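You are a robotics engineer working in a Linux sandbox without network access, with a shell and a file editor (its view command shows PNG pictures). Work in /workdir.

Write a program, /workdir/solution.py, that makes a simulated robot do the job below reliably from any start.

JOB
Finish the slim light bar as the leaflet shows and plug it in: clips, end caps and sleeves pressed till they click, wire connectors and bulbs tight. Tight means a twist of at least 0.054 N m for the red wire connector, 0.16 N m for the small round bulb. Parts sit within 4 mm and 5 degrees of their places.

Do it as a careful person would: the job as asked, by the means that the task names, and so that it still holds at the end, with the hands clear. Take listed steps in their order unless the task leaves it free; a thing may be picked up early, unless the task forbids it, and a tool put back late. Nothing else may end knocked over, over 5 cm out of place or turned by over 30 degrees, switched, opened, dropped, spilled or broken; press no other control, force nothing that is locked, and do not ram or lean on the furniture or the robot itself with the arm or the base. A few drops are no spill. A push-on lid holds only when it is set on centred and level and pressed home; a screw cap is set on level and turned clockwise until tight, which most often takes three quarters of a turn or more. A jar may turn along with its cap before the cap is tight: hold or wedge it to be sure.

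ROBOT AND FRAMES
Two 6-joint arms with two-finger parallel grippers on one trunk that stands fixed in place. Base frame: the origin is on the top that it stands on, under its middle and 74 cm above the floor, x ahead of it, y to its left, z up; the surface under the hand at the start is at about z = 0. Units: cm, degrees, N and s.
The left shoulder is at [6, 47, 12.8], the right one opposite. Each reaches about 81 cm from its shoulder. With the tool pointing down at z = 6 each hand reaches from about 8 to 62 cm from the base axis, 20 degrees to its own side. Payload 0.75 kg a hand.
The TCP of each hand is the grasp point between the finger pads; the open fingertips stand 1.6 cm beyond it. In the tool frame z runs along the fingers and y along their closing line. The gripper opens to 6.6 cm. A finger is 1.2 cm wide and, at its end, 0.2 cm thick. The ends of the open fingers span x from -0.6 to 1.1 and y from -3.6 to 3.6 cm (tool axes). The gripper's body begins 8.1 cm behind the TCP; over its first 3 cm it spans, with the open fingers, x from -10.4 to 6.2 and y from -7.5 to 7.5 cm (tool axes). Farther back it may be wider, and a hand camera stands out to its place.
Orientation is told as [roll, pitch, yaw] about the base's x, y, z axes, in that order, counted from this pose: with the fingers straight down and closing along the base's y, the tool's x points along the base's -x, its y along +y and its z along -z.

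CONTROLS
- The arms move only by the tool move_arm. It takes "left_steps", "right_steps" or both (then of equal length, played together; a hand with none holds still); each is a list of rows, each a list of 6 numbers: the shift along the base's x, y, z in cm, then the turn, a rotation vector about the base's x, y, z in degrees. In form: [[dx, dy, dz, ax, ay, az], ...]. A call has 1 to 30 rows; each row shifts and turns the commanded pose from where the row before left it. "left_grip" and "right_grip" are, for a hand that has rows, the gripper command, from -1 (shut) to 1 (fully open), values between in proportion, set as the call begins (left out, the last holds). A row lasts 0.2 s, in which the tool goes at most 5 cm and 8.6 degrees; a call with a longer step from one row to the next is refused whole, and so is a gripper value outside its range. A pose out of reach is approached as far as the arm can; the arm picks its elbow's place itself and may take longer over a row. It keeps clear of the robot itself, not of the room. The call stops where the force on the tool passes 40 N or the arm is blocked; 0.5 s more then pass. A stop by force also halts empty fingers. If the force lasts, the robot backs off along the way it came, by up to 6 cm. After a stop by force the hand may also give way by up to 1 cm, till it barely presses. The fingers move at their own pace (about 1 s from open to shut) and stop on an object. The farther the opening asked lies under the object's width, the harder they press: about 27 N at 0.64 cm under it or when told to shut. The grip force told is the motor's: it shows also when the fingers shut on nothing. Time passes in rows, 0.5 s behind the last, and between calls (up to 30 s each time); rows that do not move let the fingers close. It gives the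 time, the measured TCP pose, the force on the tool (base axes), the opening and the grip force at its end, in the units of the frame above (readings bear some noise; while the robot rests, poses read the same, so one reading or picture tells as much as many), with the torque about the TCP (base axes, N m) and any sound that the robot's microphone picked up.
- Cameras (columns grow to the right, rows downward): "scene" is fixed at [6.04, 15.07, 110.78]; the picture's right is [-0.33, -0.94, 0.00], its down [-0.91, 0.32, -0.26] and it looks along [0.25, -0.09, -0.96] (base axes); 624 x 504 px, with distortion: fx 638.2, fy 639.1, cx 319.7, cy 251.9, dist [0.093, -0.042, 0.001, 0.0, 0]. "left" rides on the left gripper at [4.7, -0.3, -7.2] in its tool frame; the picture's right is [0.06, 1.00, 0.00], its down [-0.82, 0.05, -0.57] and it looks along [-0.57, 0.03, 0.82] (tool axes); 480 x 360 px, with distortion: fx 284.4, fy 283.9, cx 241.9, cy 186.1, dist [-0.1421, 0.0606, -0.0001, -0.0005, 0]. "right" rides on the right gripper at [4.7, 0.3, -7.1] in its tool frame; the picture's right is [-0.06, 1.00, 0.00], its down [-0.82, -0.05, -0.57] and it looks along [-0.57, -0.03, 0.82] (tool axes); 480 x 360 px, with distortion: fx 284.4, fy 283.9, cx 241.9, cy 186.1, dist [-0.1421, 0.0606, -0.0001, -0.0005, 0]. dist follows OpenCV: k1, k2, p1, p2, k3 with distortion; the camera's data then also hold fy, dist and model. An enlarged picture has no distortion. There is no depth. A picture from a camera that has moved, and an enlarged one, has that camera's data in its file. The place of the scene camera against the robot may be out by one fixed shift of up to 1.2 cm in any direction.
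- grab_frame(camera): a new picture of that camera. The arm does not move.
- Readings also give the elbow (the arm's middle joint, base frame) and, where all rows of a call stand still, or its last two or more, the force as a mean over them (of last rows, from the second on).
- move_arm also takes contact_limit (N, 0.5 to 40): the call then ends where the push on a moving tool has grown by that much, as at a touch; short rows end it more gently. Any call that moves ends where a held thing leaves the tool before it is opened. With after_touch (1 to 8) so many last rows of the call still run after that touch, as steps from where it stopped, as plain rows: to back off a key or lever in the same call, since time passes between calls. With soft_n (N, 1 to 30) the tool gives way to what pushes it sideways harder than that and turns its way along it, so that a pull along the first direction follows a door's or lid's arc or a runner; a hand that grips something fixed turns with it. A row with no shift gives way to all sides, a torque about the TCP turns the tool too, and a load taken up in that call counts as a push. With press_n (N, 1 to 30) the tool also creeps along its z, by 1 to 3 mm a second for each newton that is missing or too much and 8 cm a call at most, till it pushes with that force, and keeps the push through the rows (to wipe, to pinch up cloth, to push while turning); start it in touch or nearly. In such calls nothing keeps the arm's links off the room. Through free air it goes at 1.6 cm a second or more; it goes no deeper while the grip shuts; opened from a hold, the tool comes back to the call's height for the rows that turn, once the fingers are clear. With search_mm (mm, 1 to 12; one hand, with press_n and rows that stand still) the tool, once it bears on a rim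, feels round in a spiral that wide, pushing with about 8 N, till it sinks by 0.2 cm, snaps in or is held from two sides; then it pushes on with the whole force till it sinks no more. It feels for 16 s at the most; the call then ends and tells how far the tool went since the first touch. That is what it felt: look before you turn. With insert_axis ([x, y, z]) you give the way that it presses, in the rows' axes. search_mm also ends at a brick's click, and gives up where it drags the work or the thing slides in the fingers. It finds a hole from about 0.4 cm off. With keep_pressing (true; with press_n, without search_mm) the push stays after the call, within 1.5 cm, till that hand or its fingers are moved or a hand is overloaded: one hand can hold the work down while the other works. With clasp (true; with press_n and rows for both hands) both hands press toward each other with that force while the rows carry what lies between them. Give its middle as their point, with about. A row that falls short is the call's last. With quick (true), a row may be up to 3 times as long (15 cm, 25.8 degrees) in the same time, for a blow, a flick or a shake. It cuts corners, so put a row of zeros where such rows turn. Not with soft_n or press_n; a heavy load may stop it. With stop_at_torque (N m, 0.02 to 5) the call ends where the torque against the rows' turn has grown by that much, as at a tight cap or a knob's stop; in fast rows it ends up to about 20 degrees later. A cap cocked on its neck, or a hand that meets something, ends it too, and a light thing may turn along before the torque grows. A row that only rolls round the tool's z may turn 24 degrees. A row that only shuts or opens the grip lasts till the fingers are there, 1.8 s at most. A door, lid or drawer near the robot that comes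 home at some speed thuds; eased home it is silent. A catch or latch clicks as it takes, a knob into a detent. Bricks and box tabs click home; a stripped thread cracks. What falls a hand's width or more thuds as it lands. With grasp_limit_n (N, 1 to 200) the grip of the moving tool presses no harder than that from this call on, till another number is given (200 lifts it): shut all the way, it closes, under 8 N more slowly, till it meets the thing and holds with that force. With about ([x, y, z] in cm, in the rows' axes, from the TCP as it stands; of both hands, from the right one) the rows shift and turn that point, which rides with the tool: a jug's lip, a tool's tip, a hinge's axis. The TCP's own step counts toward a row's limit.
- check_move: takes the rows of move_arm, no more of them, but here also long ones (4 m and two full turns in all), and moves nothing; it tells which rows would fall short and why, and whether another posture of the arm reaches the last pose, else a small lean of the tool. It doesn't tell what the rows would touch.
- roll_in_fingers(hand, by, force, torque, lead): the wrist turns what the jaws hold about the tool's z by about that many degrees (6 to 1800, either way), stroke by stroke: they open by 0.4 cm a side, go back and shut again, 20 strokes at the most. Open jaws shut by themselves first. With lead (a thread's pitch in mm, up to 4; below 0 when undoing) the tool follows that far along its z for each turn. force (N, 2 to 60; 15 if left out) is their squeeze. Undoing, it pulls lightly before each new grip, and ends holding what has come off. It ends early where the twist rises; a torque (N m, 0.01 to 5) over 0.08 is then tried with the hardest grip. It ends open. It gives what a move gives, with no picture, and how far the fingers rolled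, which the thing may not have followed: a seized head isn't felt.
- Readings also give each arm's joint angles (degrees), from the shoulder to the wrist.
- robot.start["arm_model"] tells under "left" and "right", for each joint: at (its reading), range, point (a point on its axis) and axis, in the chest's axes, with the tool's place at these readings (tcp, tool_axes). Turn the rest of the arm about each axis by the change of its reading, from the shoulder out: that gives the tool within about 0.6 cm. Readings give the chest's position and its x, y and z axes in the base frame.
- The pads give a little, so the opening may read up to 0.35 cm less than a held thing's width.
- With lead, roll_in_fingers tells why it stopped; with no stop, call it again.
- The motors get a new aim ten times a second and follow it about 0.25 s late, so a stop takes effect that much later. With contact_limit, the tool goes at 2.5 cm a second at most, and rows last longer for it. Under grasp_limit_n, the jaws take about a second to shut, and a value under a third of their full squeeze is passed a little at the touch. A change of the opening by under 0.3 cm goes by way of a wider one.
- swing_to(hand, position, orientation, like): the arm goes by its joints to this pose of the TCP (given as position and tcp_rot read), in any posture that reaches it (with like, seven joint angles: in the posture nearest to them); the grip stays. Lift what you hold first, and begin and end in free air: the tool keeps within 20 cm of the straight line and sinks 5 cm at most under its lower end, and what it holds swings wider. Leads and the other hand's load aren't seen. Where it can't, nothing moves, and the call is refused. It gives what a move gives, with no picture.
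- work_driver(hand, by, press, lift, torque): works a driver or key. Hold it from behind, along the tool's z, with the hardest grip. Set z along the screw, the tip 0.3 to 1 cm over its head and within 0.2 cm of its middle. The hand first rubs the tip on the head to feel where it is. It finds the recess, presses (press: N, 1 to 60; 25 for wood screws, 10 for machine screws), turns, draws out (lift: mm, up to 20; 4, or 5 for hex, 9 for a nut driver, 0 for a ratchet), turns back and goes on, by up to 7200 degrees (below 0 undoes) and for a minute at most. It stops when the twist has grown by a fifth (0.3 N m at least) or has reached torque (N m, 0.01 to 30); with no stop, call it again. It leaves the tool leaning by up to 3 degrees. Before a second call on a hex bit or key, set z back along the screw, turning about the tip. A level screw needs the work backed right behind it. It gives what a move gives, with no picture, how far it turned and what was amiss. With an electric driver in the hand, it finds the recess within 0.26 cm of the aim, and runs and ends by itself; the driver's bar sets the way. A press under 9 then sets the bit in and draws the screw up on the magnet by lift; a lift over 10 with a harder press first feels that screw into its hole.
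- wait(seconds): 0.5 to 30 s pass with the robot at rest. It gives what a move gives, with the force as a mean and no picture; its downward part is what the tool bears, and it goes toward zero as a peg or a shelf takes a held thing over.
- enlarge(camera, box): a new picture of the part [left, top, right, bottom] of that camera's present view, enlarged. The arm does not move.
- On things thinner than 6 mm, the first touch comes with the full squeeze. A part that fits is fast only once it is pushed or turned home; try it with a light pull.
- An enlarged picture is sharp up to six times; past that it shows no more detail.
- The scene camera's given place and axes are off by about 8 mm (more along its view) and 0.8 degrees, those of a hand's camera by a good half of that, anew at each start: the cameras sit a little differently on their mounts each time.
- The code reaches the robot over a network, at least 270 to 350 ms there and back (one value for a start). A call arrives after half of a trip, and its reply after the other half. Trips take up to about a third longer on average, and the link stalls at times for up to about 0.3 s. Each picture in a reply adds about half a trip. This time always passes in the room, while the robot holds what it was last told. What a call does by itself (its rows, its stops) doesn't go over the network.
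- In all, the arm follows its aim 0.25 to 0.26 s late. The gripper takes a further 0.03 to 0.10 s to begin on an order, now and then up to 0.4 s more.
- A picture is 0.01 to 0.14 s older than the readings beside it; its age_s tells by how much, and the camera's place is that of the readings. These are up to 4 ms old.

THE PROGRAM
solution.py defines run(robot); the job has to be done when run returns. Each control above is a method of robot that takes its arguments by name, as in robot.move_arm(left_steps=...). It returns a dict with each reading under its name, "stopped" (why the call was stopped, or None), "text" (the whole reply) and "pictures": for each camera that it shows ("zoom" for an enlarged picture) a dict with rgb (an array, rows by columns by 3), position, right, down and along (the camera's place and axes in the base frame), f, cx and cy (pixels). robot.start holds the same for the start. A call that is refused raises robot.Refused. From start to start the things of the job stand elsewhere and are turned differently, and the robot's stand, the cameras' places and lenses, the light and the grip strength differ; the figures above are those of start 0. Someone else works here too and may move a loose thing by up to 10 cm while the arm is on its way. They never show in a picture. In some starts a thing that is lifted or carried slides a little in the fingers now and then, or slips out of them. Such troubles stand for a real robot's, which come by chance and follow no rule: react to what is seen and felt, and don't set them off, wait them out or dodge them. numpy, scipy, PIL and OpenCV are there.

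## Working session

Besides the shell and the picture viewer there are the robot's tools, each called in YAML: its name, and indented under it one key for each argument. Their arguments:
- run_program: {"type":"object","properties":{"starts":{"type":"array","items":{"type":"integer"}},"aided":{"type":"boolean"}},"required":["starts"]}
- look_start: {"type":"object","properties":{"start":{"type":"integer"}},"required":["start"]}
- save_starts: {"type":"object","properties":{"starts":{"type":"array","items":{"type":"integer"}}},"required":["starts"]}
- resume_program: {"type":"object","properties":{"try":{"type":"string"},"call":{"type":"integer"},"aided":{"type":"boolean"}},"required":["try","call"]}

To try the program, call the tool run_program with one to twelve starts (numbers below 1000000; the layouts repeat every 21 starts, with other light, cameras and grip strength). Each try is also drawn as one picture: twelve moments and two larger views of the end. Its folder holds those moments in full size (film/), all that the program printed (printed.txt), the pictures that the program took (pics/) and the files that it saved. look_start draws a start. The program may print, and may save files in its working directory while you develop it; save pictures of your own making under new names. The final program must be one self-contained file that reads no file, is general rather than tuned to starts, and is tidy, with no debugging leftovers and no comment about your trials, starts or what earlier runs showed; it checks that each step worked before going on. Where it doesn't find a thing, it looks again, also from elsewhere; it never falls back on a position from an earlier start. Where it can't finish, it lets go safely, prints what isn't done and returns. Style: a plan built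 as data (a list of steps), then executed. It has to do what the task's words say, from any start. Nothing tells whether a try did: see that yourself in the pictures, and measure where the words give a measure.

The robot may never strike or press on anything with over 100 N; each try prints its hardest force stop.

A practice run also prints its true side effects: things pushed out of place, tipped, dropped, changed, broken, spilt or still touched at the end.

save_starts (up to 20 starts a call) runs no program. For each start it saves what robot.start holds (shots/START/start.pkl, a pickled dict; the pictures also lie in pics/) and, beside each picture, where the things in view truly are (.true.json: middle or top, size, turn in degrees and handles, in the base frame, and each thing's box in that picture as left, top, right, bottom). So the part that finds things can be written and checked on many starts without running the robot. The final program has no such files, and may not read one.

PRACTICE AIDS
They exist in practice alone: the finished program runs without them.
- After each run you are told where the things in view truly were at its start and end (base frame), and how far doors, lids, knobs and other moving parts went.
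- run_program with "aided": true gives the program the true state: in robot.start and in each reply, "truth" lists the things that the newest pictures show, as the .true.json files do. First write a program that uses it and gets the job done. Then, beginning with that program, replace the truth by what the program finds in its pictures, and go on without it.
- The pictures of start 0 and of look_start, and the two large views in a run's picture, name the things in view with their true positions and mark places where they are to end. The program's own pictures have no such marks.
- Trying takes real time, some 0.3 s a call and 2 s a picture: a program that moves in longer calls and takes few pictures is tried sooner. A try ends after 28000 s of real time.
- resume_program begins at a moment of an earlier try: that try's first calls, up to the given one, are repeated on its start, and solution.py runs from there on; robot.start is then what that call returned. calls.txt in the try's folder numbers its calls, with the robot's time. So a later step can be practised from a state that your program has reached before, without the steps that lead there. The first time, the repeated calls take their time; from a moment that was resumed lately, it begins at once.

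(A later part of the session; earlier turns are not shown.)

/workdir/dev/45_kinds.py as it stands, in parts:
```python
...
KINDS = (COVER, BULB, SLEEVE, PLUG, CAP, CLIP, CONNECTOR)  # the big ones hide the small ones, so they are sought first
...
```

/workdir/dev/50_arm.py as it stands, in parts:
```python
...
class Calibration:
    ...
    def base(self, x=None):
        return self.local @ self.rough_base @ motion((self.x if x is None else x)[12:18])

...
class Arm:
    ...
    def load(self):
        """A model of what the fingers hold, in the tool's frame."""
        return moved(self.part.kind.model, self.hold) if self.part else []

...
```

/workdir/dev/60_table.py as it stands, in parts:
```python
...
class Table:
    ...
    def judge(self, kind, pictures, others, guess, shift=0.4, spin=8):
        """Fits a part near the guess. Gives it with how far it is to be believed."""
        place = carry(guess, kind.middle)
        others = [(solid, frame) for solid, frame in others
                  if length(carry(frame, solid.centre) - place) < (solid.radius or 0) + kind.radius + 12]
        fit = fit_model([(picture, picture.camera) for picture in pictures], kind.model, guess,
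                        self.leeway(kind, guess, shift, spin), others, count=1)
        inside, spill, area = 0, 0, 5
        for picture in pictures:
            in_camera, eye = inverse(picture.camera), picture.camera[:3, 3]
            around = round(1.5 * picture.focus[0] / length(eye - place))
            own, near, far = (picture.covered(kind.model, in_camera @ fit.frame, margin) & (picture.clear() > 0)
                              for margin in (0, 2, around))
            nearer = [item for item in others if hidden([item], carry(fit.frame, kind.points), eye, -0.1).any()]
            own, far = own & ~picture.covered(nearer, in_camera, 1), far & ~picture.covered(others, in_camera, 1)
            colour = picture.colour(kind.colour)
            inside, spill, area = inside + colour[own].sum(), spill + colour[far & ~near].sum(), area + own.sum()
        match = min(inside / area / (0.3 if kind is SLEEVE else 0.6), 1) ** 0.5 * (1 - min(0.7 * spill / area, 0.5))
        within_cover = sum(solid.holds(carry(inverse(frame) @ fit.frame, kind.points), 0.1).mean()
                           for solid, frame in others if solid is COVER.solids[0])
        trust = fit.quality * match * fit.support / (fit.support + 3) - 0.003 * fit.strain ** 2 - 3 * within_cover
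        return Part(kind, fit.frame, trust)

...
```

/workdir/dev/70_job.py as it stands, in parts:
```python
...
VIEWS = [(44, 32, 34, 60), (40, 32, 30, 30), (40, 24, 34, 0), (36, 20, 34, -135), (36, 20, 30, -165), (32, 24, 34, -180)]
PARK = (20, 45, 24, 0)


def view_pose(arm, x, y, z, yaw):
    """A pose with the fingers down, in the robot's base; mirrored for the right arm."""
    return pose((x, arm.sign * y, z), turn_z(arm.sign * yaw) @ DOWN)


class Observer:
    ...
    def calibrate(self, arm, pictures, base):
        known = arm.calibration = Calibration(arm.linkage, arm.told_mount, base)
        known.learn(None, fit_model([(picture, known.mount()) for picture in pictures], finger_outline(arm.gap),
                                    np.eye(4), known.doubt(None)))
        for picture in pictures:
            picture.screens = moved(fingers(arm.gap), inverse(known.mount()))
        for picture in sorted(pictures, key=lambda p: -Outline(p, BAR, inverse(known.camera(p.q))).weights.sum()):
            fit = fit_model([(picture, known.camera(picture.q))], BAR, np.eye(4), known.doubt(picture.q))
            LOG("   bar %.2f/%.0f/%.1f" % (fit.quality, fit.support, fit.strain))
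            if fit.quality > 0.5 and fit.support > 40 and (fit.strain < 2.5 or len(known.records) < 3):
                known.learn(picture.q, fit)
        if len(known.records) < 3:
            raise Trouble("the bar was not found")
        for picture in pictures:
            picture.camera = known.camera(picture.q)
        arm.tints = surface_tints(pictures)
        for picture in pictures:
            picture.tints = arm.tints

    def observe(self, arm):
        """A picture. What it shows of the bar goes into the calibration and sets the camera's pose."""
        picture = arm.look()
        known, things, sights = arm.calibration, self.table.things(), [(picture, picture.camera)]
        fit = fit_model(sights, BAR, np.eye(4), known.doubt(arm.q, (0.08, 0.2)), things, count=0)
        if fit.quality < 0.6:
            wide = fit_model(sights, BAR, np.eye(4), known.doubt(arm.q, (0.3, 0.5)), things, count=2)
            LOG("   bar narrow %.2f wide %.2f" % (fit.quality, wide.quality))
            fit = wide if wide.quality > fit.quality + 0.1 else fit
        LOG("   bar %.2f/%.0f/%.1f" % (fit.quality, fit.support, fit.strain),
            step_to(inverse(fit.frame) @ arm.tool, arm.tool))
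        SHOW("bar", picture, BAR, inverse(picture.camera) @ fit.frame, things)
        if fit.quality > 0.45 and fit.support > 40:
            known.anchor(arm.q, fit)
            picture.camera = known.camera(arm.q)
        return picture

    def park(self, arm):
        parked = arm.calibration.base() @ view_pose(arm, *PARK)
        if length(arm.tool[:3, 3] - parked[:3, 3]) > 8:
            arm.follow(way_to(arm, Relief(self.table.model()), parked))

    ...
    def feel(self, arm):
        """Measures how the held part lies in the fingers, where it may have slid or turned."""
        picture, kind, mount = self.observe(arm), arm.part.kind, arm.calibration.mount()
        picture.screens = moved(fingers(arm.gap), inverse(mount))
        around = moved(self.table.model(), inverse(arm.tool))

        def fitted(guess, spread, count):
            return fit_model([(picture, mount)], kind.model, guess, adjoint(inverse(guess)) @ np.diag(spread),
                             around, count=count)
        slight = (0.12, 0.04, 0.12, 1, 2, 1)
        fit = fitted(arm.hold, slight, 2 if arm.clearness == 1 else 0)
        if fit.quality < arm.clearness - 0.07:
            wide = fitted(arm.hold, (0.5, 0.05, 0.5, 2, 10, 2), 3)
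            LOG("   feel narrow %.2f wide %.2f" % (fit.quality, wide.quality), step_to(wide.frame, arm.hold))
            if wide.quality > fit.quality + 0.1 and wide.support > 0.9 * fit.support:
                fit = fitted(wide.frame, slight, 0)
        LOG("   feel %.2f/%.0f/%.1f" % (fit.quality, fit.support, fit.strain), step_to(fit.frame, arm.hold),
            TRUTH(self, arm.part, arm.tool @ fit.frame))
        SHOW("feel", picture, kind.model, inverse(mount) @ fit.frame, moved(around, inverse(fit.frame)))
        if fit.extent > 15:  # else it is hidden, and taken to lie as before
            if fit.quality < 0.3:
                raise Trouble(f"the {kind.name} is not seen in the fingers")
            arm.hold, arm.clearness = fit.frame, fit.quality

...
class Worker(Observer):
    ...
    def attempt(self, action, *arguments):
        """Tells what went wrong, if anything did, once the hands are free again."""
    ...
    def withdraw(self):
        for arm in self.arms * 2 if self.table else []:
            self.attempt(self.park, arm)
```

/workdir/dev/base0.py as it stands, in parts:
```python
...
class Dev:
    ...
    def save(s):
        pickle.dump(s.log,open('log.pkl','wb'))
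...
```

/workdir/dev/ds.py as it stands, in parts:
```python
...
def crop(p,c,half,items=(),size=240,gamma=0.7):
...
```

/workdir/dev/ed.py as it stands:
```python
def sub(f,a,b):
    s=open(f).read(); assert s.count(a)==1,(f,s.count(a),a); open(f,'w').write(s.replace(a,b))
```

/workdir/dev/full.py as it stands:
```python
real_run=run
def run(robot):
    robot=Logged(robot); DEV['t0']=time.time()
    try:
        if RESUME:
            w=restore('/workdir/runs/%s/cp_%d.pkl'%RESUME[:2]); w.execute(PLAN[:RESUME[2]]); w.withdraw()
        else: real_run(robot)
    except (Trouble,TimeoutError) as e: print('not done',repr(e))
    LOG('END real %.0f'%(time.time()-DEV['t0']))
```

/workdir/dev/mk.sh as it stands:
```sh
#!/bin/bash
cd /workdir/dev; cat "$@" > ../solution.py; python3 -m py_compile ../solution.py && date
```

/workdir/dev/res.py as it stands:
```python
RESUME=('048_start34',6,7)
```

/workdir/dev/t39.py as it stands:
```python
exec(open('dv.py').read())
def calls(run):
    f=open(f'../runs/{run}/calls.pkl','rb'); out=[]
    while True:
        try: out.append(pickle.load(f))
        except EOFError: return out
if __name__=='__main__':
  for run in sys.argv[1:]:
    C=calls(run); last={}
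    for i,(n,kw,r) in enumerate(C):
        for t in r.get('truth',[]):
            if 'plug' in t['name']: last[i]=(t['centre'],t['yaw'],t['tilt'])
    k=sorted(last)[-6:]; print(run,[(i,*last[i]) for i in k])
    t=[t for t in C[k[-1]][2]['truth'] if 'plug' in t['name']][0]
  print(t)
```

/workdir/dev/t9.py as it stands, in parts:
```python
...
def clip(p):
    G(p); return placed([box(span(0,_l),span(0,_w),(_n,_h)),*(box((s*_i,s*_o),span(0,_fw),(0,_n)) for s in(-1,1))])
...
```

```bash
cd /workdir/dev; wc -l a.log b.log; pgrep -fa t59; ls fe_*; cat > t60.py <<'E'
exec(open('lib.py').read())
O=[o for t in sys.argv[1:] for o in pickle.load(open('fe_%s.pkl'%t,'rb'))]
old={}
for run in {o['run'] for o in O}:
    bar=None
    for l in open(f'../runs/{run}/log.txt'):
        m=re.match(r'(\d+) \d+s +bar (\d\S+)',l)
        if m: bar=m[2]
        m=re.match(r'(\d+) \d+s +(sight|feel) (\d\S+) .*true-est \[(.*?)\] yaw \S+ tilt ([\d.]+)/([\d.]+)',l)
        if m: old[run,int(m[1])]=dict(own=m[3],err=np.array(m[4].split(),float),tilt=(float(m[5]),float(m[6])),bar=bar)
def st(L):
    e=np.array([o['err'] for o in L]); t=np.array([abs(o['tilt'][0]-o['tilt'][1]) for o in L]); q=np.array([float(o['own'].split('/')[0]) for o in L]); xy=np.linalg.norm(e[:,:2],axis=1)
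    s=np.array([float(o['own'].split('/')[1]) if '/' in o['own'] else 0 for o in L])
    return 'xy %.2f/%.2f/%.2f z %.2f/%.2f/%.2f tilt %.1f/%.1f/%.1f q %.2f/%.2f/%.2f sup %.0f/%.0f'%(*np.percentile(xy,(50,90,100)),*np.percentile(abs(e[:,2]),(50,90,100)),*np.percentile(t,(50,90,100)),*np.percentile(q,(50,10,0)),*np.percentile(s,(50,0)))
for k in KINDS:
    for what in('sight','feel'):
        L=[o for o in O if o['kind']==k.name and o['what']==what and (o['run'],o['n']) in old]
        if L: print(k.name,what,len(L),'bad',sum(o['bad'] for o in L)); print('    old',st([old[o['run'],o['n']] for o in L])); print('    new',st(L))
L=[o for o in O if (o['run'],o['n']) in old]
a=np.array([[float(x) for x in o['bar'].split('/')] for o in L]); b=np.array([[float(x) for x in old[o['run'],o['n']]['bar'].split('/')] for o in L])
print('bar q',np.percentile(a[:,0],(0,10,50)),np.percentile(b[:,0],(0,10,50)),'support ratio',np.percentile(a[:,1]/b[:,1].clip(1),(5,50,95)),(a[:,1]>40).mean(),(b[:,1]>40).mean(),(a[:,1]>36).mean())
E
python3 t60.py c1 c2
```

```text
  330 a.log
  249 b.log
  579 total
fe_base.pkl
fe_c1.pkl
fe_crowd.pklTraceback (most recent call last):
  File "/workdir/dev/t60.py", line 2, in <module>
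    O=[o for t in sys.argv[1:] for o in pickle.load(open('fe_%s.pkl'%t,'rb'))]
                                                    ~~~~^^^^^^^^^^^^^^^^^^^^
FileNotFoundError: [Errno 2] No such file or directory: 'fe_c2.pkl'
```

```bash
cd /workdir/dev; tail -n 12 b.log | cut -c1-200; python3 t60.py c1
```

```text
048_start35 6 328 feel cover L0(1) bar 0.72/108/0.3 own 0.78/128/0.4 [-0.02  0.03 -0.02] [0.  0.8] 
048_start35 6 330 feel cover L0(1) bar 0.84/83/0.6 own 0.74/121/0.4 [-0.05  0.05 -0.05] [1.  0.3] 
048_start35 6 332 feel cover L0(1) bar 0.83/79/0.5 own 0.75/123/0.2 [-0.02  0.06 -0.07] [1.  0.2] 
048_start35 6 334 feel cover L0(1) bar 0.83/69/0.1 own 0.76/124/0.2 [-0.04 -0.02  0.  ] [1.  0.4] 
048_start35 6 336 feel cover L0(1) bar 0.86/52/0.3 own 0.76/125/0.0 [ 0.04  0.03 -0.03] [1.  0.2] 
048_start35 6 338 feel cover L0(1) bar 0.75/147/1.1 own 0.76/110/0.3 [-0.02  0.03  0.09] [1.  0.3] 
048_start35 6 340 feel cover L0(1) bar 0.62/101/0.8 own 0.78/110/0.2 [-0.12  0.09  0.12] [1.  0.2] 
Traceback (most recent call last):
  File "/workdir/dev/t59.py", line 44, in <module>
    own=[x for x in LINES if re.match(r' +(sight|feel) \d',x)][0].split()[1]
        ~~~~~~~~~~~~~~~~~~~~~~~~~~~~~~~~~~~~~~~~~~~~~~~~~~~~~~^^^
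IndexError: list index out of range
cover sight 2 bad 0
    old xy 0.06/0.07/0.07 z 0.04/0.06/0.06 tilt 0.9/1.3/1.4 q 0.87/0.85/0.85 sup 0/0
    new xy 0.06/0.06/0.06 z 0.04/0.06/0.06 tilt 0.8/1.1/1.2 q 0.86/0.84/0.84 sup 0/0
cover feel 8 bad 0
    old xy 0.04/0.08/0.10 z 0.04/0.08/0.08 tilt 0.7/1.0/1.3 q 0.82/0.78/0.77 sup 182/171
    new xy 0.06/0.08/0.09 z 0.05/0.07/0.08 tilt 0.8/1.0/1.1 q 0.81/0.76/0.76 sup 144/137
bulb sight 8 bad 0
    old xy 0.02/0.06/0.09 z 0.04/0.07/0.08 tilt 0.2/0.3/0.4 q 0.64/0.56/0.56 sup 0/0
    new xy 0.02/0.06/0.08 z 0.04/0.07/0.08 tilt 0.1/0.3/0.3 q 0.62/0.56/0.55 sup 0/0
bulb feel 34 bad 0
    old xy 0.07/0.11/0.14 z 0.04/0.11/0.11 tilt 3.0/3.9/4.8 q 0.67/0.61/0.60 sup 58/41
    new xy 0.07/0.10/0.33 z 0.04/0.09/0.11 tilt 2.2/3.9/8.6 q 0.67/0.62/0.58 sup 52/42
sleeve sight 8 bad 0
    old xy 0.03/0.06/0.06 z 0.02/0.05/0.07 tilt 0.1/0.2/0.2 q 0.79/0.69/0.64 sup 0/0
    new xy 0.04/0.05/0.06 z 0.03/0.05/0.07 tilt 0.1/0.2/0.2 q 0.77/0.70/0.67 sup 0/0
sleeve feel 37 bad 0
    old xy 0.05/0.09/0.10 z 0.03/0.07/0.10 tilt 0.6/0.9/0.9 q 0.80/0.75/0.68 sup 91/78
    new xy 0.06/0.09/0.11 z 0.04/0.08/0.11 tilt 0.4/0.9/0.9 q 0.80/0.76/0.69 sup 74/63
plug sight 2 bad 0
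    old xy 0.07/0.10/0.11 z 0.03/0.04/0.04 tilt 0.6/0.8/0.8 q 0.67/0.66/0.66 sup 0/0
    new xy 0.09/0.11/0.11 z 0.03/0.03/0.03 tilt 0.4/0.5/0.6 q 0.63/0.61/0.61 sup 0/0
plug feel 10 bad 0
    old xy 0.10/0.12/0.15 z 0.03/0.08/0.10 tilt 0.5/0.7/0.7 q 0.73/0.72/0.71 sup 86/84
    new xy 0.10/0.15/0.15 z 0.02/0.05/0.10 tilt 0.4/0.7/1.6 q 0.75/0.73/0.73 sup 72/68
end cap sight 4 bad 0
    old xy 0.05/0.08/0.08 z 0.03/0.06/0.07 tilt 0.5/0.6/0.6 q 0.74/0.72/0.71 sup 0/0
    new xy 0.06/0.08/0.08 z 0.03/0.05/0.07 tilt 0.4/0.5/0.6 q 0.74/0.71/0.70 sup 0/0
end cap feel 12 bad 0
    old xy 0.05/0.06/0.08 z 0.08/0.12/0.13 tilt 0.2/0.7/0.8 q 0.79/0.71/0.70 sup 150/123
    new xy 0.06/0.08/0.10 z 0.10/0.15/0.16 tilt 0.4/0.7/1.0 q 0.79/0.73/0.73 sup 107/82
clip sight 6 bad 0
    old xy 0.04/0.13/0.15 z 0.08/0.16/0.18 tilt 0.4/10.2/12.0 q 0.76/0.72/0.70 sup 0/0
    new xy 0.14/0.19/0.24 z 0.15/0.50/0.51 tilt 1.4/10.3/12.1 q 0.73/0.54/0.45 sup 0/0
clip feel 16 bad 0
    old xy 0.05/0.08/0.08 z 0.08/0.14/0.17 tilt 1.4/2.1/2.8 q 0.81/0.75/0.74 sup 62/59
    new xy 0.05/0.09/0.10 z 0.07/0.15/0.19 tilt 1.3/2.4/2.7 q 0.84/0.76/0.75 sup 49/38
connector sight 4 bad 0
    old xy 0.04/0.04/0.04 z 0.01/0.02/0.02 tilt 0.1/0.1/0.1 q 0.72/0.59/0.57 sup 0/0
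    new xy 0.04/0.04/0.05 z 0.00/0.01/0.01 tilt 0.1/0.1/0.1 q 0.68/0.56/0.55 sup 0/0
connector feel 14 bad 0
    old xy 0.04/0.11/0.15 z 0.07/0.13/0.15 tilt 0.4/0.8/0.9 q 0.77/0.70/0.63 sup 24/18
    new xy 0.04/0.06/0.08 z 0.04/0.07/0.09 tilt 0.3/0.9/1.1 q 0.79/0.70/0.66 sup 20/15
bar q [0.56 0.72 0.81] [0.54 0.73 0.81] support ratio [0.61 0.8  0.98] 0.9636363636363636 0.9696969696969697 0.9696969696969697
```

```bash
cd /workdir/dev; grep -E " sight clip" a.log b.log | cut -c1-160; grep -E " sight .*true" ../runs/048_start3[2-5]/log.txt | awk '$1 ~ /:[0-9][0-9]$|:1[0-2][0-9]$/' | cut -c9-170; awk '$5=="bulb" && $4=="feel"' a.log b.log | python3 -c "
import sys,re
for l in sys.stdin:
    m=re.findall(r'\[(.*?)\]',l); t=list(map(float,m[1].split()))
    if abs(t[0]-t[1])>4.5: print(l.strip())"
```

```text
a.log:048_start32 0 36 sight clip L0(1) bar 0.84/204/0.6 own 0.79 [0.01 0.02 0.03] [0. 0.] 
a.log:048_start32 0 38 sight clip L0(1) bar 0.84/162/0.6 own 0.79 [0.01 0.01 0.06] [0.  0.3] 
a.log:048_start32 1 62 sight clip L15u+R0(9) bar 0.85/259/0.7 own 0.73 [ 0.13 -0.07  0.18] [25.  12.9] 
a.log:048_start32 1 64 sight clip L15u+R0(9) bar 0.72/89/0.7 own 0.73 [ 0.12 -0.07  0.11] [25.  16.4] 
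a.log:048_start32 1 83 sight clip R0(1) bar 0.84/396/1.7 own 0.63 [ 0.14  0.05 -0.51] [0.  1.3] 
a.log:048_start32 1 85 sight clip R0(1) bar 0.81/162/0.7 own 0.45 [ 0.2   0.12 -0.5 ] [0.  1.4] 
a.log:048_start33 0 30 sight clip L0(1) bar 0.81/208/1.2 own 0.77 [ 0.02 -0.01  0.03] [0. 0.] 
a.log:048_start33 0 32 sight clip L0(1) bar 0.77/181/0.7 own 0.61 [ 0.04 -0.01  0.03] [0.  0.1] 
a.log:048_start33 1 61 sight clip L0+R0(6) bar 0.64/71/1.0 own 0.71 [ 0.15 -0.05  0.05] [0. 0.] 
a.log:048_start33 1 63 sight clip L0+R0(6) bar 0.77/67/1.4 own 0.73 [-0.   -0.02  0.06] [0.  0.1] 
a.log:048_start33 1 81 sight clip R0(1) bar 0.77/29/0.9 own 0.66 [-0.16 -0.33 -0.5 ] [0.  0.5] 
a.log:048_start33 1 83 sight clip R0(1) bar 0.68/15/0.7 own 0.52 [-0.15 -0.29 -0.49] [0.  0.4] 
b.log:048_start34 0 38 sight clip L5d(2) bar 0.85/216/1.2 own 0.75 [0.03 0.01 0.04] [0.  0.1] 
b.log:048_start34 0 40 sight clip L5d(2) bar 0.88/164/0.4 own 0.74 [0.01 0.   0.06] [0.  0.1] 
b.log:048_start34 1 63 sight clip L0+R0(5) bar 0.94/39/0.1 own 0.78 [-0.06 -0.01  0.06] [0.  0.1] 
b.log:048_start34 1 65 sight clip L0+R0(5) bar 0.73/31/0.2 own 0.70 [-0.04 -0.02  0.08] [0. 0.] 
b.log:048_start34 1 82 sight clip R0(1) bar 0.83/64/0.7 own 0.69 [ 0.03  0.12 -0.24] [0.  0.1] 
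b.log:048_start34 1 84 sight clip R0(1) bar 0.58/30/0.3 own 0.57 [ 0.04  0.15 -0.21] [0.  0.1] 
b.log:048_start35 0 30 sight clip L0(1) bar 0.81/196/0.6 own 0.75 [0.02 0.01 0.03] [0.  0.2] 
b.log:048_start35 0 32 sight clip L0(1) bar 0.75/172/0.6 own 0.58 [ 0.04 -0.    0.02] [0.  0.2] 
b.log:048_start35 1 56 sight clip L110d+R30u+R0(35) bar 0.86/28/0.3 own 0.59 [-0.01  0.05  0.01] [90.  90.1] 
b.log:048_start35 1 58 sight clip L110d+R30u+R0(35) bar 0.91/27/0.4 own 0.61 [-0.03  0.    0.02] [90.  90.1] 
b.log:048_start35 1 77 sight clip R30u+R0(14) bar 0.80/59/1.9 own 0.20 [-0.    0.05 -0.64] [90.  89.7] BAD
b.log:048_start35 1 79 sight clip R30u+R0(14) bar 0.56/25/1.1 own 0.24 [-0.    0.05 -0.64] [90.  89.7] BAD
048_start32/log.txt:36 121s    sight 0.75 [-0.   -0.01 -0.01 -0.02  0.03  0.38] true-est [0.01 0.02 0.04] yaw 18.0/-71.7 tilt 0.0/0.0
048_start32/log.txt:38 124s    sight 0.79 [ 0.01  0.01 -0.03  0.1  -0.23 -0.04] true-est [0.01 0.01 0.07] yaw 18.0/-71.7 tilt 0.0/0.3
048_start32/log.txt:62 175s    sight 0.74 [ 0.15 -0.04 -0.02  0.43  1.49  0.94] true-est [ 0.13 -0.07  0.18] yaw 90.0/2.2 tilt 25.0/13.0
048_start32/log.txt:64 179s    sight 0.70 [ 0.09  0.04  0.04  1.26 -3.31  1.45] true-est [ 0.09 -0.08  0.15] yaw 90.0/3.3 tilt 25.0/16.5
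048_start32/log.txt:83 232s    sight 0.81 [ 0.06 -0.01 -0.01  0.1  -0.02 -0.41] true-est [ 0.04 -0.03  0.04] yaw -121.0/-30.5 tilt 0.0/0.2
048_start32/log.txt:85 236s    sight 0.76 [ 0.01 -0.02 -0.05  0.22 -0.01 -0.  ] true-est [ 0.03 -0.01  0.09] yaw -121.0/-30.5 tilt 0.0/0.5
048_start32/log.txt:109 288s    sight 0.81 [ 0.   -0.06  0.    0.01 -0.03  0.  ] true-est [ 0.01  0.04 -0.  ] yaw -15.0/-75.0 tilt 0.0/0.1
048_start32/log.txt:111 291s    sight 0.57 [-0.01 -0.    0.01  0.01  0.02  0.  ] true-est [ 0.02  0.04 -0.01] yaw -15.0/-75.0 tilt 0.0/0.0
048_start34/log.txt:38 134s    sight 0.74 [ 0.06  0.02 -0.01  0.04 -0.06 -5.1 ] true-est [0.02 0.01 0.04] yaw 1.0/-87.5 tilt 0.0/0.1
048_start34/log.txt:40 137s    sight 0.74 [ 0.01  0.01 -0.03 -0.    0.01 -0.55] true-est [0.01 0.   0.07] yaw 1.0/-88.0 tilt 0.0/0.1
048_start34/log.txt:63 185s    sight 0.77 [ 0.02 -0.01 -0.01  0.03 -0.06 -0.95] true-est [-0.05  0.02  0.05] yaw 56.0/147.1 tilt 0.0/0.1
048_start34/log.txt:65 189s    sight 0.70 [-0.02  0.01 -0.03 -0.02  0.08 -1.14] true-est [-0.04  0.01  0.08] yaw 56.0/146.0 tilt 0.0/0.1
048_start34/log.txt:82 229s    sight 0.77 [-0.06  0.14 -0.01 -0.06  0.04 -0.12] true-est [0.01 0.04 0.06] yaw 90.0/-0.0 tilt 0.0/0.1
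048_start34/log.txt:84 232s    sight 0.75 [-0.02  0.04 -0.02  0.26  0.05  0.24] true-est [0.03 0.   0.08] yaw 90.0/0.2 tilt 0.0/0.4
048_start34/log.txt:108 283s    sight 0.49 [ 0.06 -0.    0.    0.    0.04 -0.  ] true-est [-0.03  0.04 -0.  ] yaw 137.0/0.0 tilt 0.0/0.0
048_start34/log.txt:110 286s    sight 0.36 [-0.05  0.01  0.   -0.03  0.    0.  ] true-est [ 0.02  0.03 -0.01] yaw 137.0/-0.0 tilt 0.0/0.1
048_start35/log.txt:30 108s    sight 0.71 [-0.06 -0.06 -0.    0.01 -0.    3.31] true-est [0.02 0.01 0.03] yaw -90.0/0.1 tilt 0.0/0.2
048_start35/log.txt:32 111s    sight 0.59 [-0.01  0.01  0.    0.01 -0.1   0.  ] true-est [ 0.04 -0.01  0.03] yaw -90.0/0.2 tilt 0.0/0.2
048_start35/log.txt:56 166s    sight 0.57 [-0.04  0.03  0.   -0.01 -0.03 -0.41] true-est [0.01 0.06 0.01] yaw -66.0/34.9 tilt 90.0/90.1
048_start35/log.txt:58 169s    sight 0.60 [ 0.01  0.05 -0.01  0.06 -0.02  0.11] true-est [-0.    0.01  0.01] yaw -66.0/52.5 tilt 90.0/90.1
048_start35/log.txt:77 217s    sight 0.33 [-0.48 -0.34 -0.04  0.06 -0.01 -0.41] true-est [0.44 0.29 0.06] yaw -1.0/-84.6 tilt 90.0/90.5
048_start35/log.txt:79 221s    sight 0.68 [-0.   -0.43 -0.13  0.    0.06 -0.52] true-est [0.45 0.71 0.2 ] yaw -1.0/-78.2 tilt 90.0/90.5
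048_start35/log.txt:100 282s    sight 0.77 [-0.11 -0.01 -0.    0.09  0.01  1.27] true-est [0.09 0.06 0.09] yaw -1.0/-102.9 tilt 90.0/90.2
048_start35/log.txt:102 286s    sight 0.74 [ 0.   -0.01  0.02  0.13 -0.01 -0.35] true-est [0.09 0.07 0.07] yaw -1.0/-99.8 tilt 90.0/90.4
048_start35/log.txt:119 328s    sight 0.72 [-0.04 -0.19 -0.    0.08  0.01  0.14] true-est [-0.02 -0.01  0.05] yaw 0.0/-90.0 tilt 0.0/0.4
048_start35/log.txt:121 331s    sight 0.74 [-0.   -0.09 -0.02  0.13 -0.19 -0.64] true-est [-0.01  0.09  0.07] yaw 0.0/-90.7 tilt 0.0/0.3
048_start32 12 556 feel bulb L20d(1) bar 0.81/122/0.6 own 0.66/51/1.2 [ 0.21 -0.25  0.07] [0.  8.6]
048_start32 14 658 feel bulb L20d(1) bar 0.84/193/0.4 own 0.64/47/0.7 [ 0.19 -0.06 -0.04] [0.  7.3]
048_start34 13 822 feel bulb L20d(1) bar 0.85/60/0.2 own 0.71/48/0.1 [-0.19  0.03  0.01] [2.  6.9]
048_start34 13 832 feel bulb L20d(1) bar 0.87/229/0.5 own 0.72/42/0.4 [-0.2   0.08  0.13] [8.  3.2]
048_start34 14 888 feel bulb L20d(1) bar 0.88/240/0.6 own 0.71/39/0.6 [-0.19  0.03 -0.  ] [0.  5.2]
```

```bash
cd /workdir/dev; python3 - <<'E'
from ed import sub
sub('70_job.py','fit.quality > 0.5 and fit.support > 40','fit.quality > 0.5 and fit.support > 32')
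sub('70_job.py','fit.quality > 0.45 and fit.support > 40','fit.quality > 0.45 and fit.support > 32')
sub('70_job.py','if fit.extent > 15:','if fit.extent > 12:')
sub('60_table.py','fit.support / (fit.support + 3)','fit.support / (fit.support + 2.4)')
E
(timeout 560 python3 t12.py 0 1 5 6 > a.log 2>&1 &); timeout 560 python3 t12.py 9 11 15 16 19 > b.log 2>&1; cat a.log b.log | grep -v '^ *$'
```

```text
0: leaf 7.7s | over 0.88 [2s] | bulb 0.76 0.68 0.67 0.54 0.18(X -10,-34) 0.11(X -38,41) 0.06(X -4,59) 0.05(X -12,59) [21s] | eeve 0.83 0.80 0.79 0.79 [2s] | plug 0.62 [3s] |  cap 0.68 0.68 [6s] | clip 0.83 0.76 [9s] | ctor 0.86 0.83 [3s]
1: leaf 6.0s | over 0.93 [2s] | bulb 0.74 0.66 0.60 0.45 0.29(X 11,-42) 0.19(X -12,-30) 0.10(X -11,58) 0.05(X 11,38) [13s] | eeve 0.77(d0.3 T0/0) 0.71(d0.3 T0/0) 0.63 0.59 [2s] | plug 0.47(d0.5 T81/90) 0.32(X 8,39) 0.26(X 14,-45) 0.23(X 10,-44) [32s] |  cap 0.66 0.65(d0.3 T90/90) [8s] | clip 0.75 0.68 [7s] | ctor 0.83 0.78 [3s]
5: leaf 5.2s | over 0.84 [2s] | bulb 0.73 0.72 0.69 0.57 [6s] | eeve 0.79(d0.3 T0/0) 0.74(d0.3 T0/0) 0.68(d0.3 T0/0) 0.67 [2s] | plug 0.54 0.32(X 1,34) 0.26(X 18,-35) [30s] |  cap 0.67 0.65(d0.3 T9/12) [5s] | clip 0.73 0.45 0.03(X -40,12) 0.01(X -28,7) 0.01(X -24,-5) 0.01(X -33,-7) [19s] | ctor 0.82 0.77 [3s]
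9: leaf 6.4s | over 0.89 [2s] | bulb 0.79 0.77 0.76 0.71 [7s] | eeve 0.73(d0.4 T0/0) 0.71 0.70(d0.3 T0/0) 0.59 [2s] | plug 0.50 0.21(X 11,40) 0.16(X 9,-44) [18s] |  cap 0.82 0.62(d0.4 T104/105) [8s] | clip 0.84 0.78 [6s] | ctor 0.83 0.82 [3s]
11: leaf 5.1s | over 0.91 [2s] | bulb 0.79 0.79 0.79 0.45(X 4,49) 0.20(X -9,-34) 0.15(X 20,-33) 0.08(X -36,-1) 0.06(X -38,-15) [13s] | eeve 0.81 0.80 0.77 0.76 [2s] | plug 0.61 [3s] |  cap 0.77 0.69 [7s] | clip 0.82 0.67(d0.4 T4/25) [8s] | ctor 0.84 0.79 [4s]
15: leaf 5.2s | over 0.93 [1s] | bulb 0.83 0.76 0.73 0.70 [6s] | eeve 0.80 0.79 0.78 0.58(d0.6 T5/18) [2s] | plug 0.57 0.37(X 12,-39) [19s] |  cap 0.69 0.60 [5s] | clip 0.72 0.64 [6s] | ctor 0.78 0.64 [3s]
16: leaf 5.1s | over 0.93 [2s] | bulb 0.77 0.71 0.68 0.59 [7s] | eeve 0.77(d0.3 T0/0) 0.74(d0.3 T0/0) 0.73(d0.5 T13/15) 0.72 [1s] | plug 0.53 0.27(X 17,-47) 0.27(X 3,37) [18s] |  cap 0.63(d0.4 T12/13) 0.54(d0.3 T0/0) 0.33(X -2,-28) -0.95(X -8,-21) -1.06(X -10,22) [28s] | clip 0.76 0.71 [8s] | ctor 0.81 0.77 [3s]
19: leaf 5.3s | over 0.90 [2s] | bulb 0.71 0.69 0.69 0.67 [6s] | eeve 0.79(d0.4 T0/0) 0.76(d0.3 T0/0) 0.70 0.65(d0.3 T0/0) [2s] | plug 0.56(d0.1 T79/90) [4s] |  cap 0.64 0.61(d0.4 T12/15) [5s] | clip 0.79 0.69 [7s] | ctor 0.81 0.80 [3s]
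```

```bash
cd /workdir/runs; ls 048_start33/film; python3 -c "
from PIL import Image
im=Image.open('048_start33/film.png'); print(im.size); w,h=im.size; im.crop((0,int(h*0.5),w,h)).save('/workdir/pics/a.png')"
```

```text
00_0s.png
01_45s.png
02_117s.png
03_195s.png
04_270s.png
05_377s.png
06_530s.png
07_727s.png
08_948s.png
09_1169s.png
10_1367s.png
11_1541s.png
(1280, 1000)
```

View /workdir/pics/a.png

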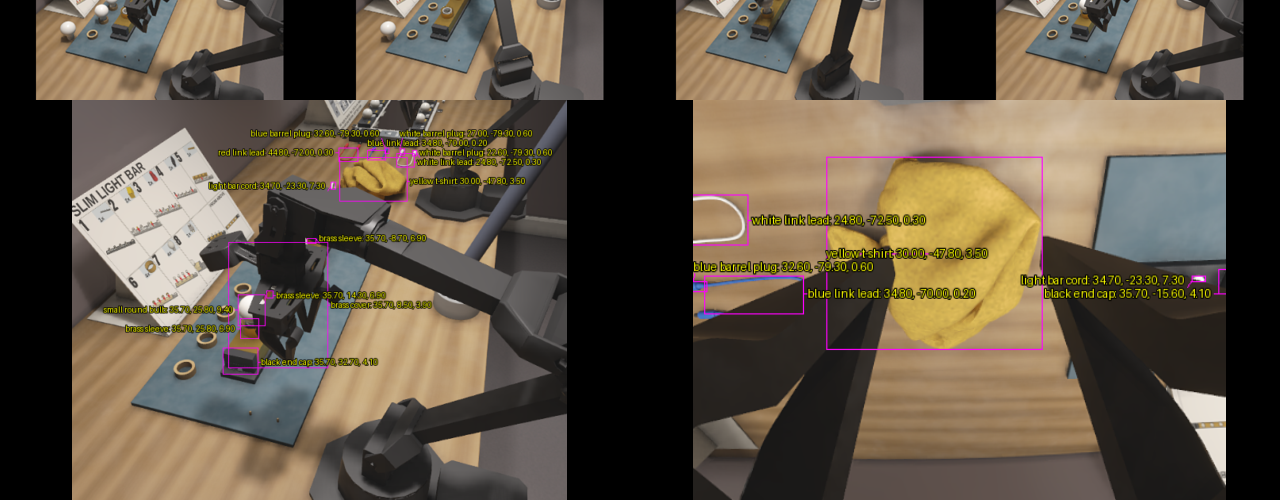

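```bash
cd /workdir/dev; python3 - <<'E'
from ed import sub
sub('70_job.py','PARK = (20, 45, 24, 0)\n','PARK, REST = (20, 45, 24, 0), (21, 24, 32, 0)\n')
sub('70_job.py','''    def park(self, arm):
        parked = arm.calibration.base() @ view_pose(arm, *PARK)
''','''    def park(self, arm, view=PARK):
        parked = arm.calibration.base() @ view_pose(arm, *view)
''')
sub('70_job.py','self.attempt(self.park, arm)','self.attempt(self.park, arm, REST)')
E
echo "RESUME=None" > res.py; ./mk.sh [0-9]*.py devrun.py res.py full.py
```

```text
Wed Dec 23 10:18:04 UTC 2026
```

run_program:
  starts: [78,80,81,82]
  aided: true

```text
start 78: the program ran to its end; ended at 1508 s after 653 calls; force stops 0; side effects: none; picture: runs/056_start78/film.png
truly, at the start (base frame, cm): brass cover middle [26.0, 0.5, 2.7], turned 92.0 degrees; yellow cord clip middle [21.8, 37.1, 1.9], turned -96.0 degrees; red wire connector middle [16.4, 31.2, 1.2], turned 136.0 degrees; black end cap middle [46.1, 48.5, 1.8], turned -127.0 degrees; yellow cord clip middle [30.3, 31.0, 1.9], turned -90.0 degrees; red wire connector middle [45.6, 33.7, 2.1], turned -6.0 degrees; black end cap middle [47.7, -35.6, 2.7], turned -92.0 degrees; brass sleeve middle [43.9, -0.8, 2.0], turned -179.0 degrees; small round bulb middle [36.6, 37.5, 4.9], turned 158.0 degrees; brass sleeve middle [46.8, -9.7, 2.0], turned 64.0 degrees; small round bulb middle [45.8, 22.3, 4.9], turned -90.0 degrees; brass sleeve middle [45.8, -18.5, 2.0], turned -90.0 degrees; small round bulb middle [45.8, 14.0, 4.9], turned -90.0 degrees; brass sleeve middle [34.1, -37.3, 1.8], turned 59.0 degrees; small round bulb middle [58.2, 28.7, 4.0], turned 77.0 degrees; light bar plug middle [23.6, -27.9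, 1.7], turned 180.0 degrees
truly, at the end (base frame, cm): brass cover middle [35.7, 3.6, 3.9], turned 90.0 degrees; black end cap middle [35.7, 27.7, 4.1], turned -90.0 degrees; black end cap middle [35.8, -20.6, 4.1], turned -90.0 degrees; brass sleeve middle [35.7, 20.8, 6.9], turned 166.0 degrees; small round bulb middle [35.7, 9.3, 9.4], turned 128.0 degrees; brass sleeve middle [35.7, 9.3, 6.9], turned 18.0 degrees; small round bulb middle [35.8, -2.2, 9.4], turned -120.0 degrees; brass sleeve middle [35.8, -2.2, 6.9], turned -61.0 degrees; small round bulb middle [35.7, 20.8, 9.4], turned -89.0 degrees; brass sleeve middle [35.8, -13.7, 6.9], turned -80.0 degrees; small round bulb middle [35.8, -13.7, 9.4], turned 20.0 degrees; light bar plug middle [36.1, -28.3, 6.0], turned 90.0 degrees; light bar cord middle [34.7, -28.4, 7.2]; slim light bar middle [35.8, -0.9, 4.4], turned -90.0 degrees; yellow t-shirt middle [30.0, -52.8, 3.5], its own corners (two of the hem, then the upper outer ends) [[27.4, -48.6, 0.1], [31.1, -52.6, 0.1], [27.3, -64.1, 0.1], [26.4, -55.8, 0.1]], the middle of its top edge [27.9, -56.0, 5.8], 16% lying open; light bar kit board middle [36.3, 1.5, 1.2], turned -90.0 degrees
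The light bar is assembled and plugged in.

start 80: the program ran to its end; ended at 1731 s after 759 calls; force stops 0; side effects: none; picture: runs/056_start80/film.png
truly, at the start (base frame, cm): brass cover middle [25.8, -6.5, 2.7], turned -90.0 degrees; yellow cord clip middle [23.0, 22.9, 1.9], turned -90.0 degrees; red wire connector middle [17.5, -7.0, 1.2], turned -97.0 degrees; black end cap middle [44.2, 17.7, 2.7], turned -88.0 degrees; yellow cord clip middle [30.3, 21.0, 1.9], turned -90.0 degrees; red wire connector middle [37.2, 30.3, 1.2], turned 92.0 degrees; black end cap middle [58.0, -50.1, 1.8], turned 149.0 degrees; brass sleeve middle [45.8, -11.9, 2.0], turned -90.0 degrees; small round bulb middle [37.2, 36.0, 4.0], turned 94.0 degrees; brass sleeve middle [45.8, -20.2, 2.0], turned -90.0 degrees; small round bulb middle [58.4, 28.2, 4.0], turned -123.0 degrees; brass sleeve middle [45.8, -28.5, 2.0], turned -90.0 degrees; small round bulb middle [48.7, 6.1, 4.9], turned -70.0 degrees; brass sleeve middle [47.3, -50.9, 1.1], turned 152.0 degrees; small round bulb middle [45.8, -4.3, 4.9], turned -90.0 degrees; light bar plug middle [23.6, -37.9, 1.7], turned 180.0 degrees
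truly, at the end (base frame, cm): brass cover middle [35.8, -6.4, 3.9], turned -90.0 degrees; black end cap middle [35.8, 17.7, 4.1], turned -90.0 degrees; black end cap middle [35.8, -30.6, 4.1], turned -90.0 degrees; brass sleeve middle [35.8, -23.7, 6.9], turned -104.0 degrees; small round bulb middle [35.8, 10.8, 9.4], turned 51.0 degrees; brass sleeve middle [35.8, -0.7, 6.9], turned -75.0 degrees; small round bulb middle [35.8, -0.7, 9.4], turned 179.0 degrees; brass sleeve middle [35.8, -12.2, 6.9], turned -75.0 degrees; small round bulb middle [35.8, -12.2, 9.4], turned -85.0 degrees; brass sleeve middle [35.8, 10.8, 6.9], turned -118.0 degrees; small round bulb middle [35.8, -23.7, 9.4], turned -90.0 degrees; light bar plug middle [36.1, -38.3, 6.0], turned 90.0 degrees; light bar cord middle [34.3, -38.3, 7.4]; slim light bar middle [35.8, -10.9, 4.4], turned -90.0 degrees; light bar kit board middle [36.3, -8.5, 1.2], turned -90.0 degrees
The light bar is assembled and plugged in.

start 81: the program ran to its end; ended at 1604 s after 722 calls; force stops 0; side effects: none; picture: runs/056_start81/film.png
truly, at the start (base frame, cm): brass cover middle [19.9, -2.3, 2.6], turned 71.0 degrees; black end cap middle [37.7, 32.5, 2.7], turned 98.0 degrees; yellow cord clip middle [32.4, 27.7, 1.9], turned -176.0 degrees; red wire connector middle [57.8, 24.3, 1.2], turned -114.0 degrees; black end cap middle [53.1, -32.8, 2.4], turned -106.0 degrees; brass sleeve middle [45.8, -6.9, 2.0], turned -90.0 degrees; brass sleeve middle [45.8, -15.2, 2.0], turned -90.0 degrees; brass sleeve middle [45.8, -23.5, 2.0], turned -90.0 degrees; small round bulb middle [45.8, 9.0, 4.9], turned -90.0 degrees; brass sleeve middle [45.8, -31.8, 2.0], turned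 -90.0 degrees; small round bulb middle [45.8, 0.7, 4.9], turned -90.0 degrees; light bar plug middle [23.6, -32.9, 1.7], turned 180.0 degrees; light bar kit board middle [36.3, -3.5, 1.2], turned -90.0 degrees; slim light bar middle [35.8, -5.9, 4.4], turned -90.0 degrees; light bar cord middle [29.2, -34.4, 1.6]; light bar leaflet middle [64.1, -4.3, 13.3], turned -88.0 degrees
truly, at the end (base frame, cm): brass cover middle [35.9, -1.5, 3.9], turned 90.0 degrees; black end cap middle [35.8, 22.7, 4.1], turned 90.0 degrees; black end cap middle [35.8, -25.6, 4.1], turned 90.0 degrees; brass sleeve middle [35.8, -18.7, 6.9], turned -135.0 degrees; small round bulb middle [35.8, 15.8, 9.4], turned -41.0 degrees; brass sleeve middle [35.8, -7.2, 6.9], turned -90.0 degrees; small round bulb middle [35.8, 4.3, 9.4], turned 112.0 degrees; brass sleeve middle [35.8, 15.8, 6.9], turned -31.0 degrees; small round bulb middle [35.8, -7.2, 9.4], turned -120.0 degrees; brass sleeve middle [35.8, 4.3, 6.9], turned -45.0 degrees; small round bulb middle [35.8, -18.7, 9.4], turned -102.0 degrees; light bar plug middle [36.1, -33.3, 6.0], turned -89.0 degrees; light bar cord middle [35.5, -30.8, 6.0]; slim light bar middle [35.8, -5.9, 4.4], turned -90.0 degrees; light bar kit board middle [36.3, -3.5, 1.2], turned -90.0 degrees
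The light bar is assembled and plugged in.

start 82: the program ran to its end; ended at 1863 s after 768 calls; force stops 0; side effects: none; picture: runs/056_start82/film.png
truly, at the start (base frame, cm): brass cover middle [25.8, -1.5, 2.7], turned -90.0 degrees; red wire connector middle [19.0, 40.6, 1.2], turned 169.0 degrees; black end cap middle [27.1, 40.3, 1.8], turned 123.0 degrees; yellow cord clip middle [30.3, 26.0, 1.9], turned -90.0 degrees; black end cap middle [48.5, -42.1, 2.5], turned 152.0 degrees; brass sleeve middle [45.8, -6.9, 2.0], turned -90.0 degrees; small round bulb middle [40.8, 39.4, 4.0], turned -87.0 degrees; brass sleeve middle [49.1, -14.2, 2.0], turned 89.0 degrees; small round bulb middle [56.8, 38.0, 4.0], turned 89.0 degrees; brass sleeve middle [45.8, -23.5, 2.0], turned -90.0 degrees; small round bulb middle [49.0, 9.1, 4.9], turned -36.0 degrees; brass sleeve middle [45.8, -31.8, 2.0], turned -90.0 degrees; small round bulb middle [45.8, 0.7, 4.9], turned -90.0 degrees; light bar plug middle [23.6, -32.9, 1.7], turned 180.0 degrees; light bar kit board middle [36.3, -3.5, 1.2], turned -90.0 degrees; slim light bar middle [35.8, -5.9, 4.4], turned -90.0 degrees
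truly, at the end (base frame, cm): brass cover middle [35.8, -1.6, 3.9], turned -90.0 degrees; black end cap middle [35.8, 22.7, 4.1], turned 90.0 degrees; black end cap middle [35.8, -25.6, 4.1], turned -90.0 degrees; brass sleeve middle [35.8, -18.7, 6.9], turned -104.0 degrees; small round bulb middle [35.8, -7.2, 9.4], turned -144.0 degrees; brass sleeve middle [35.8, -7.2, 6.9], turned 88.0 degrees; small round bulb middle [35.8, 15.8, 9.4], turned 59.0 degrees; brass sleeve middle [35.8, 15.8, 6.9], turned -135.0 degrees; small round bulb middle [35.8, 4.3, 9.4], turned -52.0 degrees; brass sleeve middle [35.8, 4.3, 6.9], turned -75.0 degrees; small round bulb middle [35.8, -18.7, 9.4], turned -90.0 degrees; light bar plug middle [36.1, -33.3, 6.0], turned 90.0 degrees; light bar cord middle [34.7, -33.4, 7.2]; slim light bar middle [35.8, -5.9, 4.4], turned -90.0 degrees; light bar kit board middle [36.3, -3.5, 1.2], turned -90.0 degrees; yellow t-shirt middle [30.0, -57.8, 3.5], its own corners (two of the hem, then the upper outer ends) [[27.3, -53.6, 0.1], [31.0, -57.6, 0.1], [27.3, -69.1, 0.1], [26.4, -60.8, 0.1]], the middle of its top edge [27.9, -61.0, 5.8], 16% lying open
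The light bar is assembled and plugged in.
```

```bash
cd /workdir/runs; for d in 056_*; do echo "== $d"; grep -E "TROUBLE|seek|END|stopped|press on|latches|thud|draw|short|out of reach|pop|crack" $d/log.txt | cut -c1-200; done; cd ../dev; python3 t39.py 056_start78 056_start80 056_start81 056_start82
```

```text
== 056_start78
653 1508s END real 1519
== 056_start80
56 161s TROUBLE the clip is not where it was
64 178s seek there [-5.41 26.98  1.97] -0.003611097562242676
64 178s seek near [(array([ 2.6 , 33.01,  1.97]), np.float64(0.75))]
281 659s       >> move_arm {'heard': 'pop'}
295 689s       >> move_arm {'stopped': 'stopped in row 7 (right hand): the held thing left the tool; the commanded pose is now the measured one'}
295 689s TROUBLE the right arm did not finish a move: stopped in row 7 (right hand): the held thing left the tool; the commanded pose is now the measured one
326 764s seek all [(array([-10.03,  -0.15,   2.72]), np.float64(0.93))]
686 1567s TROUBLE the right arm did not finish a move: right hand out of reach, approached as far as the arm can
695 1594s seek there [-12.21 -31.88   1.7 ] 0.566646676629425
715 1636s TROUBLE the plug is not where it was
723 1656s seek there [-11.26 -21.5    1.71] 0.576852619854914
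759 1731s END real 1698
== 056_start81
656 1470s TROUBLE the plug lies badly in the fingers
722 1604s END real 1655
== 056_start82
36 126s seek there [-12.18 -31.88   1.75] 0.5436226765279191
36 126s seek near [(array([-12.17, -31.88,   1.75]), np.float64(0.54)), (array([-10.34, -37.71,   1.77]), np.float64(0.1)), (array([ -4.91, -32.42,   1.92]), np.float64(0.08))]
41 160s TROUBLE the clip is not where it was
50 182s seek there [-16.77  28.09   1.04] -0.004171234319270899
50 182s seek near [(array([-17.93,  35.54,   1.16]), np.float64(0.71))]
73 251s       >> move_arm {'heard': 'pop'}
78 260s       >> move_arm {'heard': 'pop'}
210 582s TROUBLE the connector lies badly in the fingers
224 618s seek there [-16.82  41.93   1.48] 0.6750710139823318
343 889s       >> move_arm {'heard': 'pop'}
412 1058s       >> move_arm {'heard': 'pop'}
768 1863s END real 1913
056_start78 [(648, [36.1, -28.3, 6.0], 90.0, 0), (649, [36.1, -28.3, 6.0], 90.0, 0), (650, [36.1, -28.3, 6.0], 90.0, 0), (651, [36.1, -28.3, 6.0], 90.0, 0), (652, [36.1, -28.3, 6.0], 90.0, 0), (653, [36.1, -28.3, 6.0], 90.0, 0)]
056_start80 [(754, [36.1, -38.3, 6.0], 90.0, 3), (755, [36.1, -38.3, 6.0], 90.0, 3), (756, [36.1, -38.3, 6.0], 90.0, 3), (757, [36.1, -38.3, 6.0], 90.0, 3), (758, [36.1, -38.3, 6.0], 90.0, 3), (759, [36.1, -38.3, 6.0], 90.0, 3)]
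056_start81 [(717, [36.1, -33.3, 6.0], -89.0, 1), (718, [36.1, -33.3, 6.0], -89.0, 1), (719, [36.1, -33.3, 6.0], -89.0, 1), (720, [36.1, -33.3, 6.0], -89.0, 1), (721, [36.1, -33.3, 6.0], -89.0, 1), (722, [36.1, -33.3, 6.0], -89.0, 1)]
056_start82 [(763, [36.1, -33.3, 6.0], 90.0, 0), (764, [36.1, -33.3, 6.0], 90.0, 0), (765, [36.1, -33.3, 6.0], 90.0, 0), (766, [36.1, -33.3, 6.0], 90.0, 0), (767, [36.1, -33.3, 6.0], 90.0, 0), (768, [36.1, -33.3, 6.0], 90.0, 0)]
{'name': 'light bar plug', 'centre': [36.1, -33.3, 6.0], 'size': [2.3, 1.5, 5.0], 'yaw': 90.0, 'tilt': 0, 'foot_top_z': [3.5, 8.5]}
```

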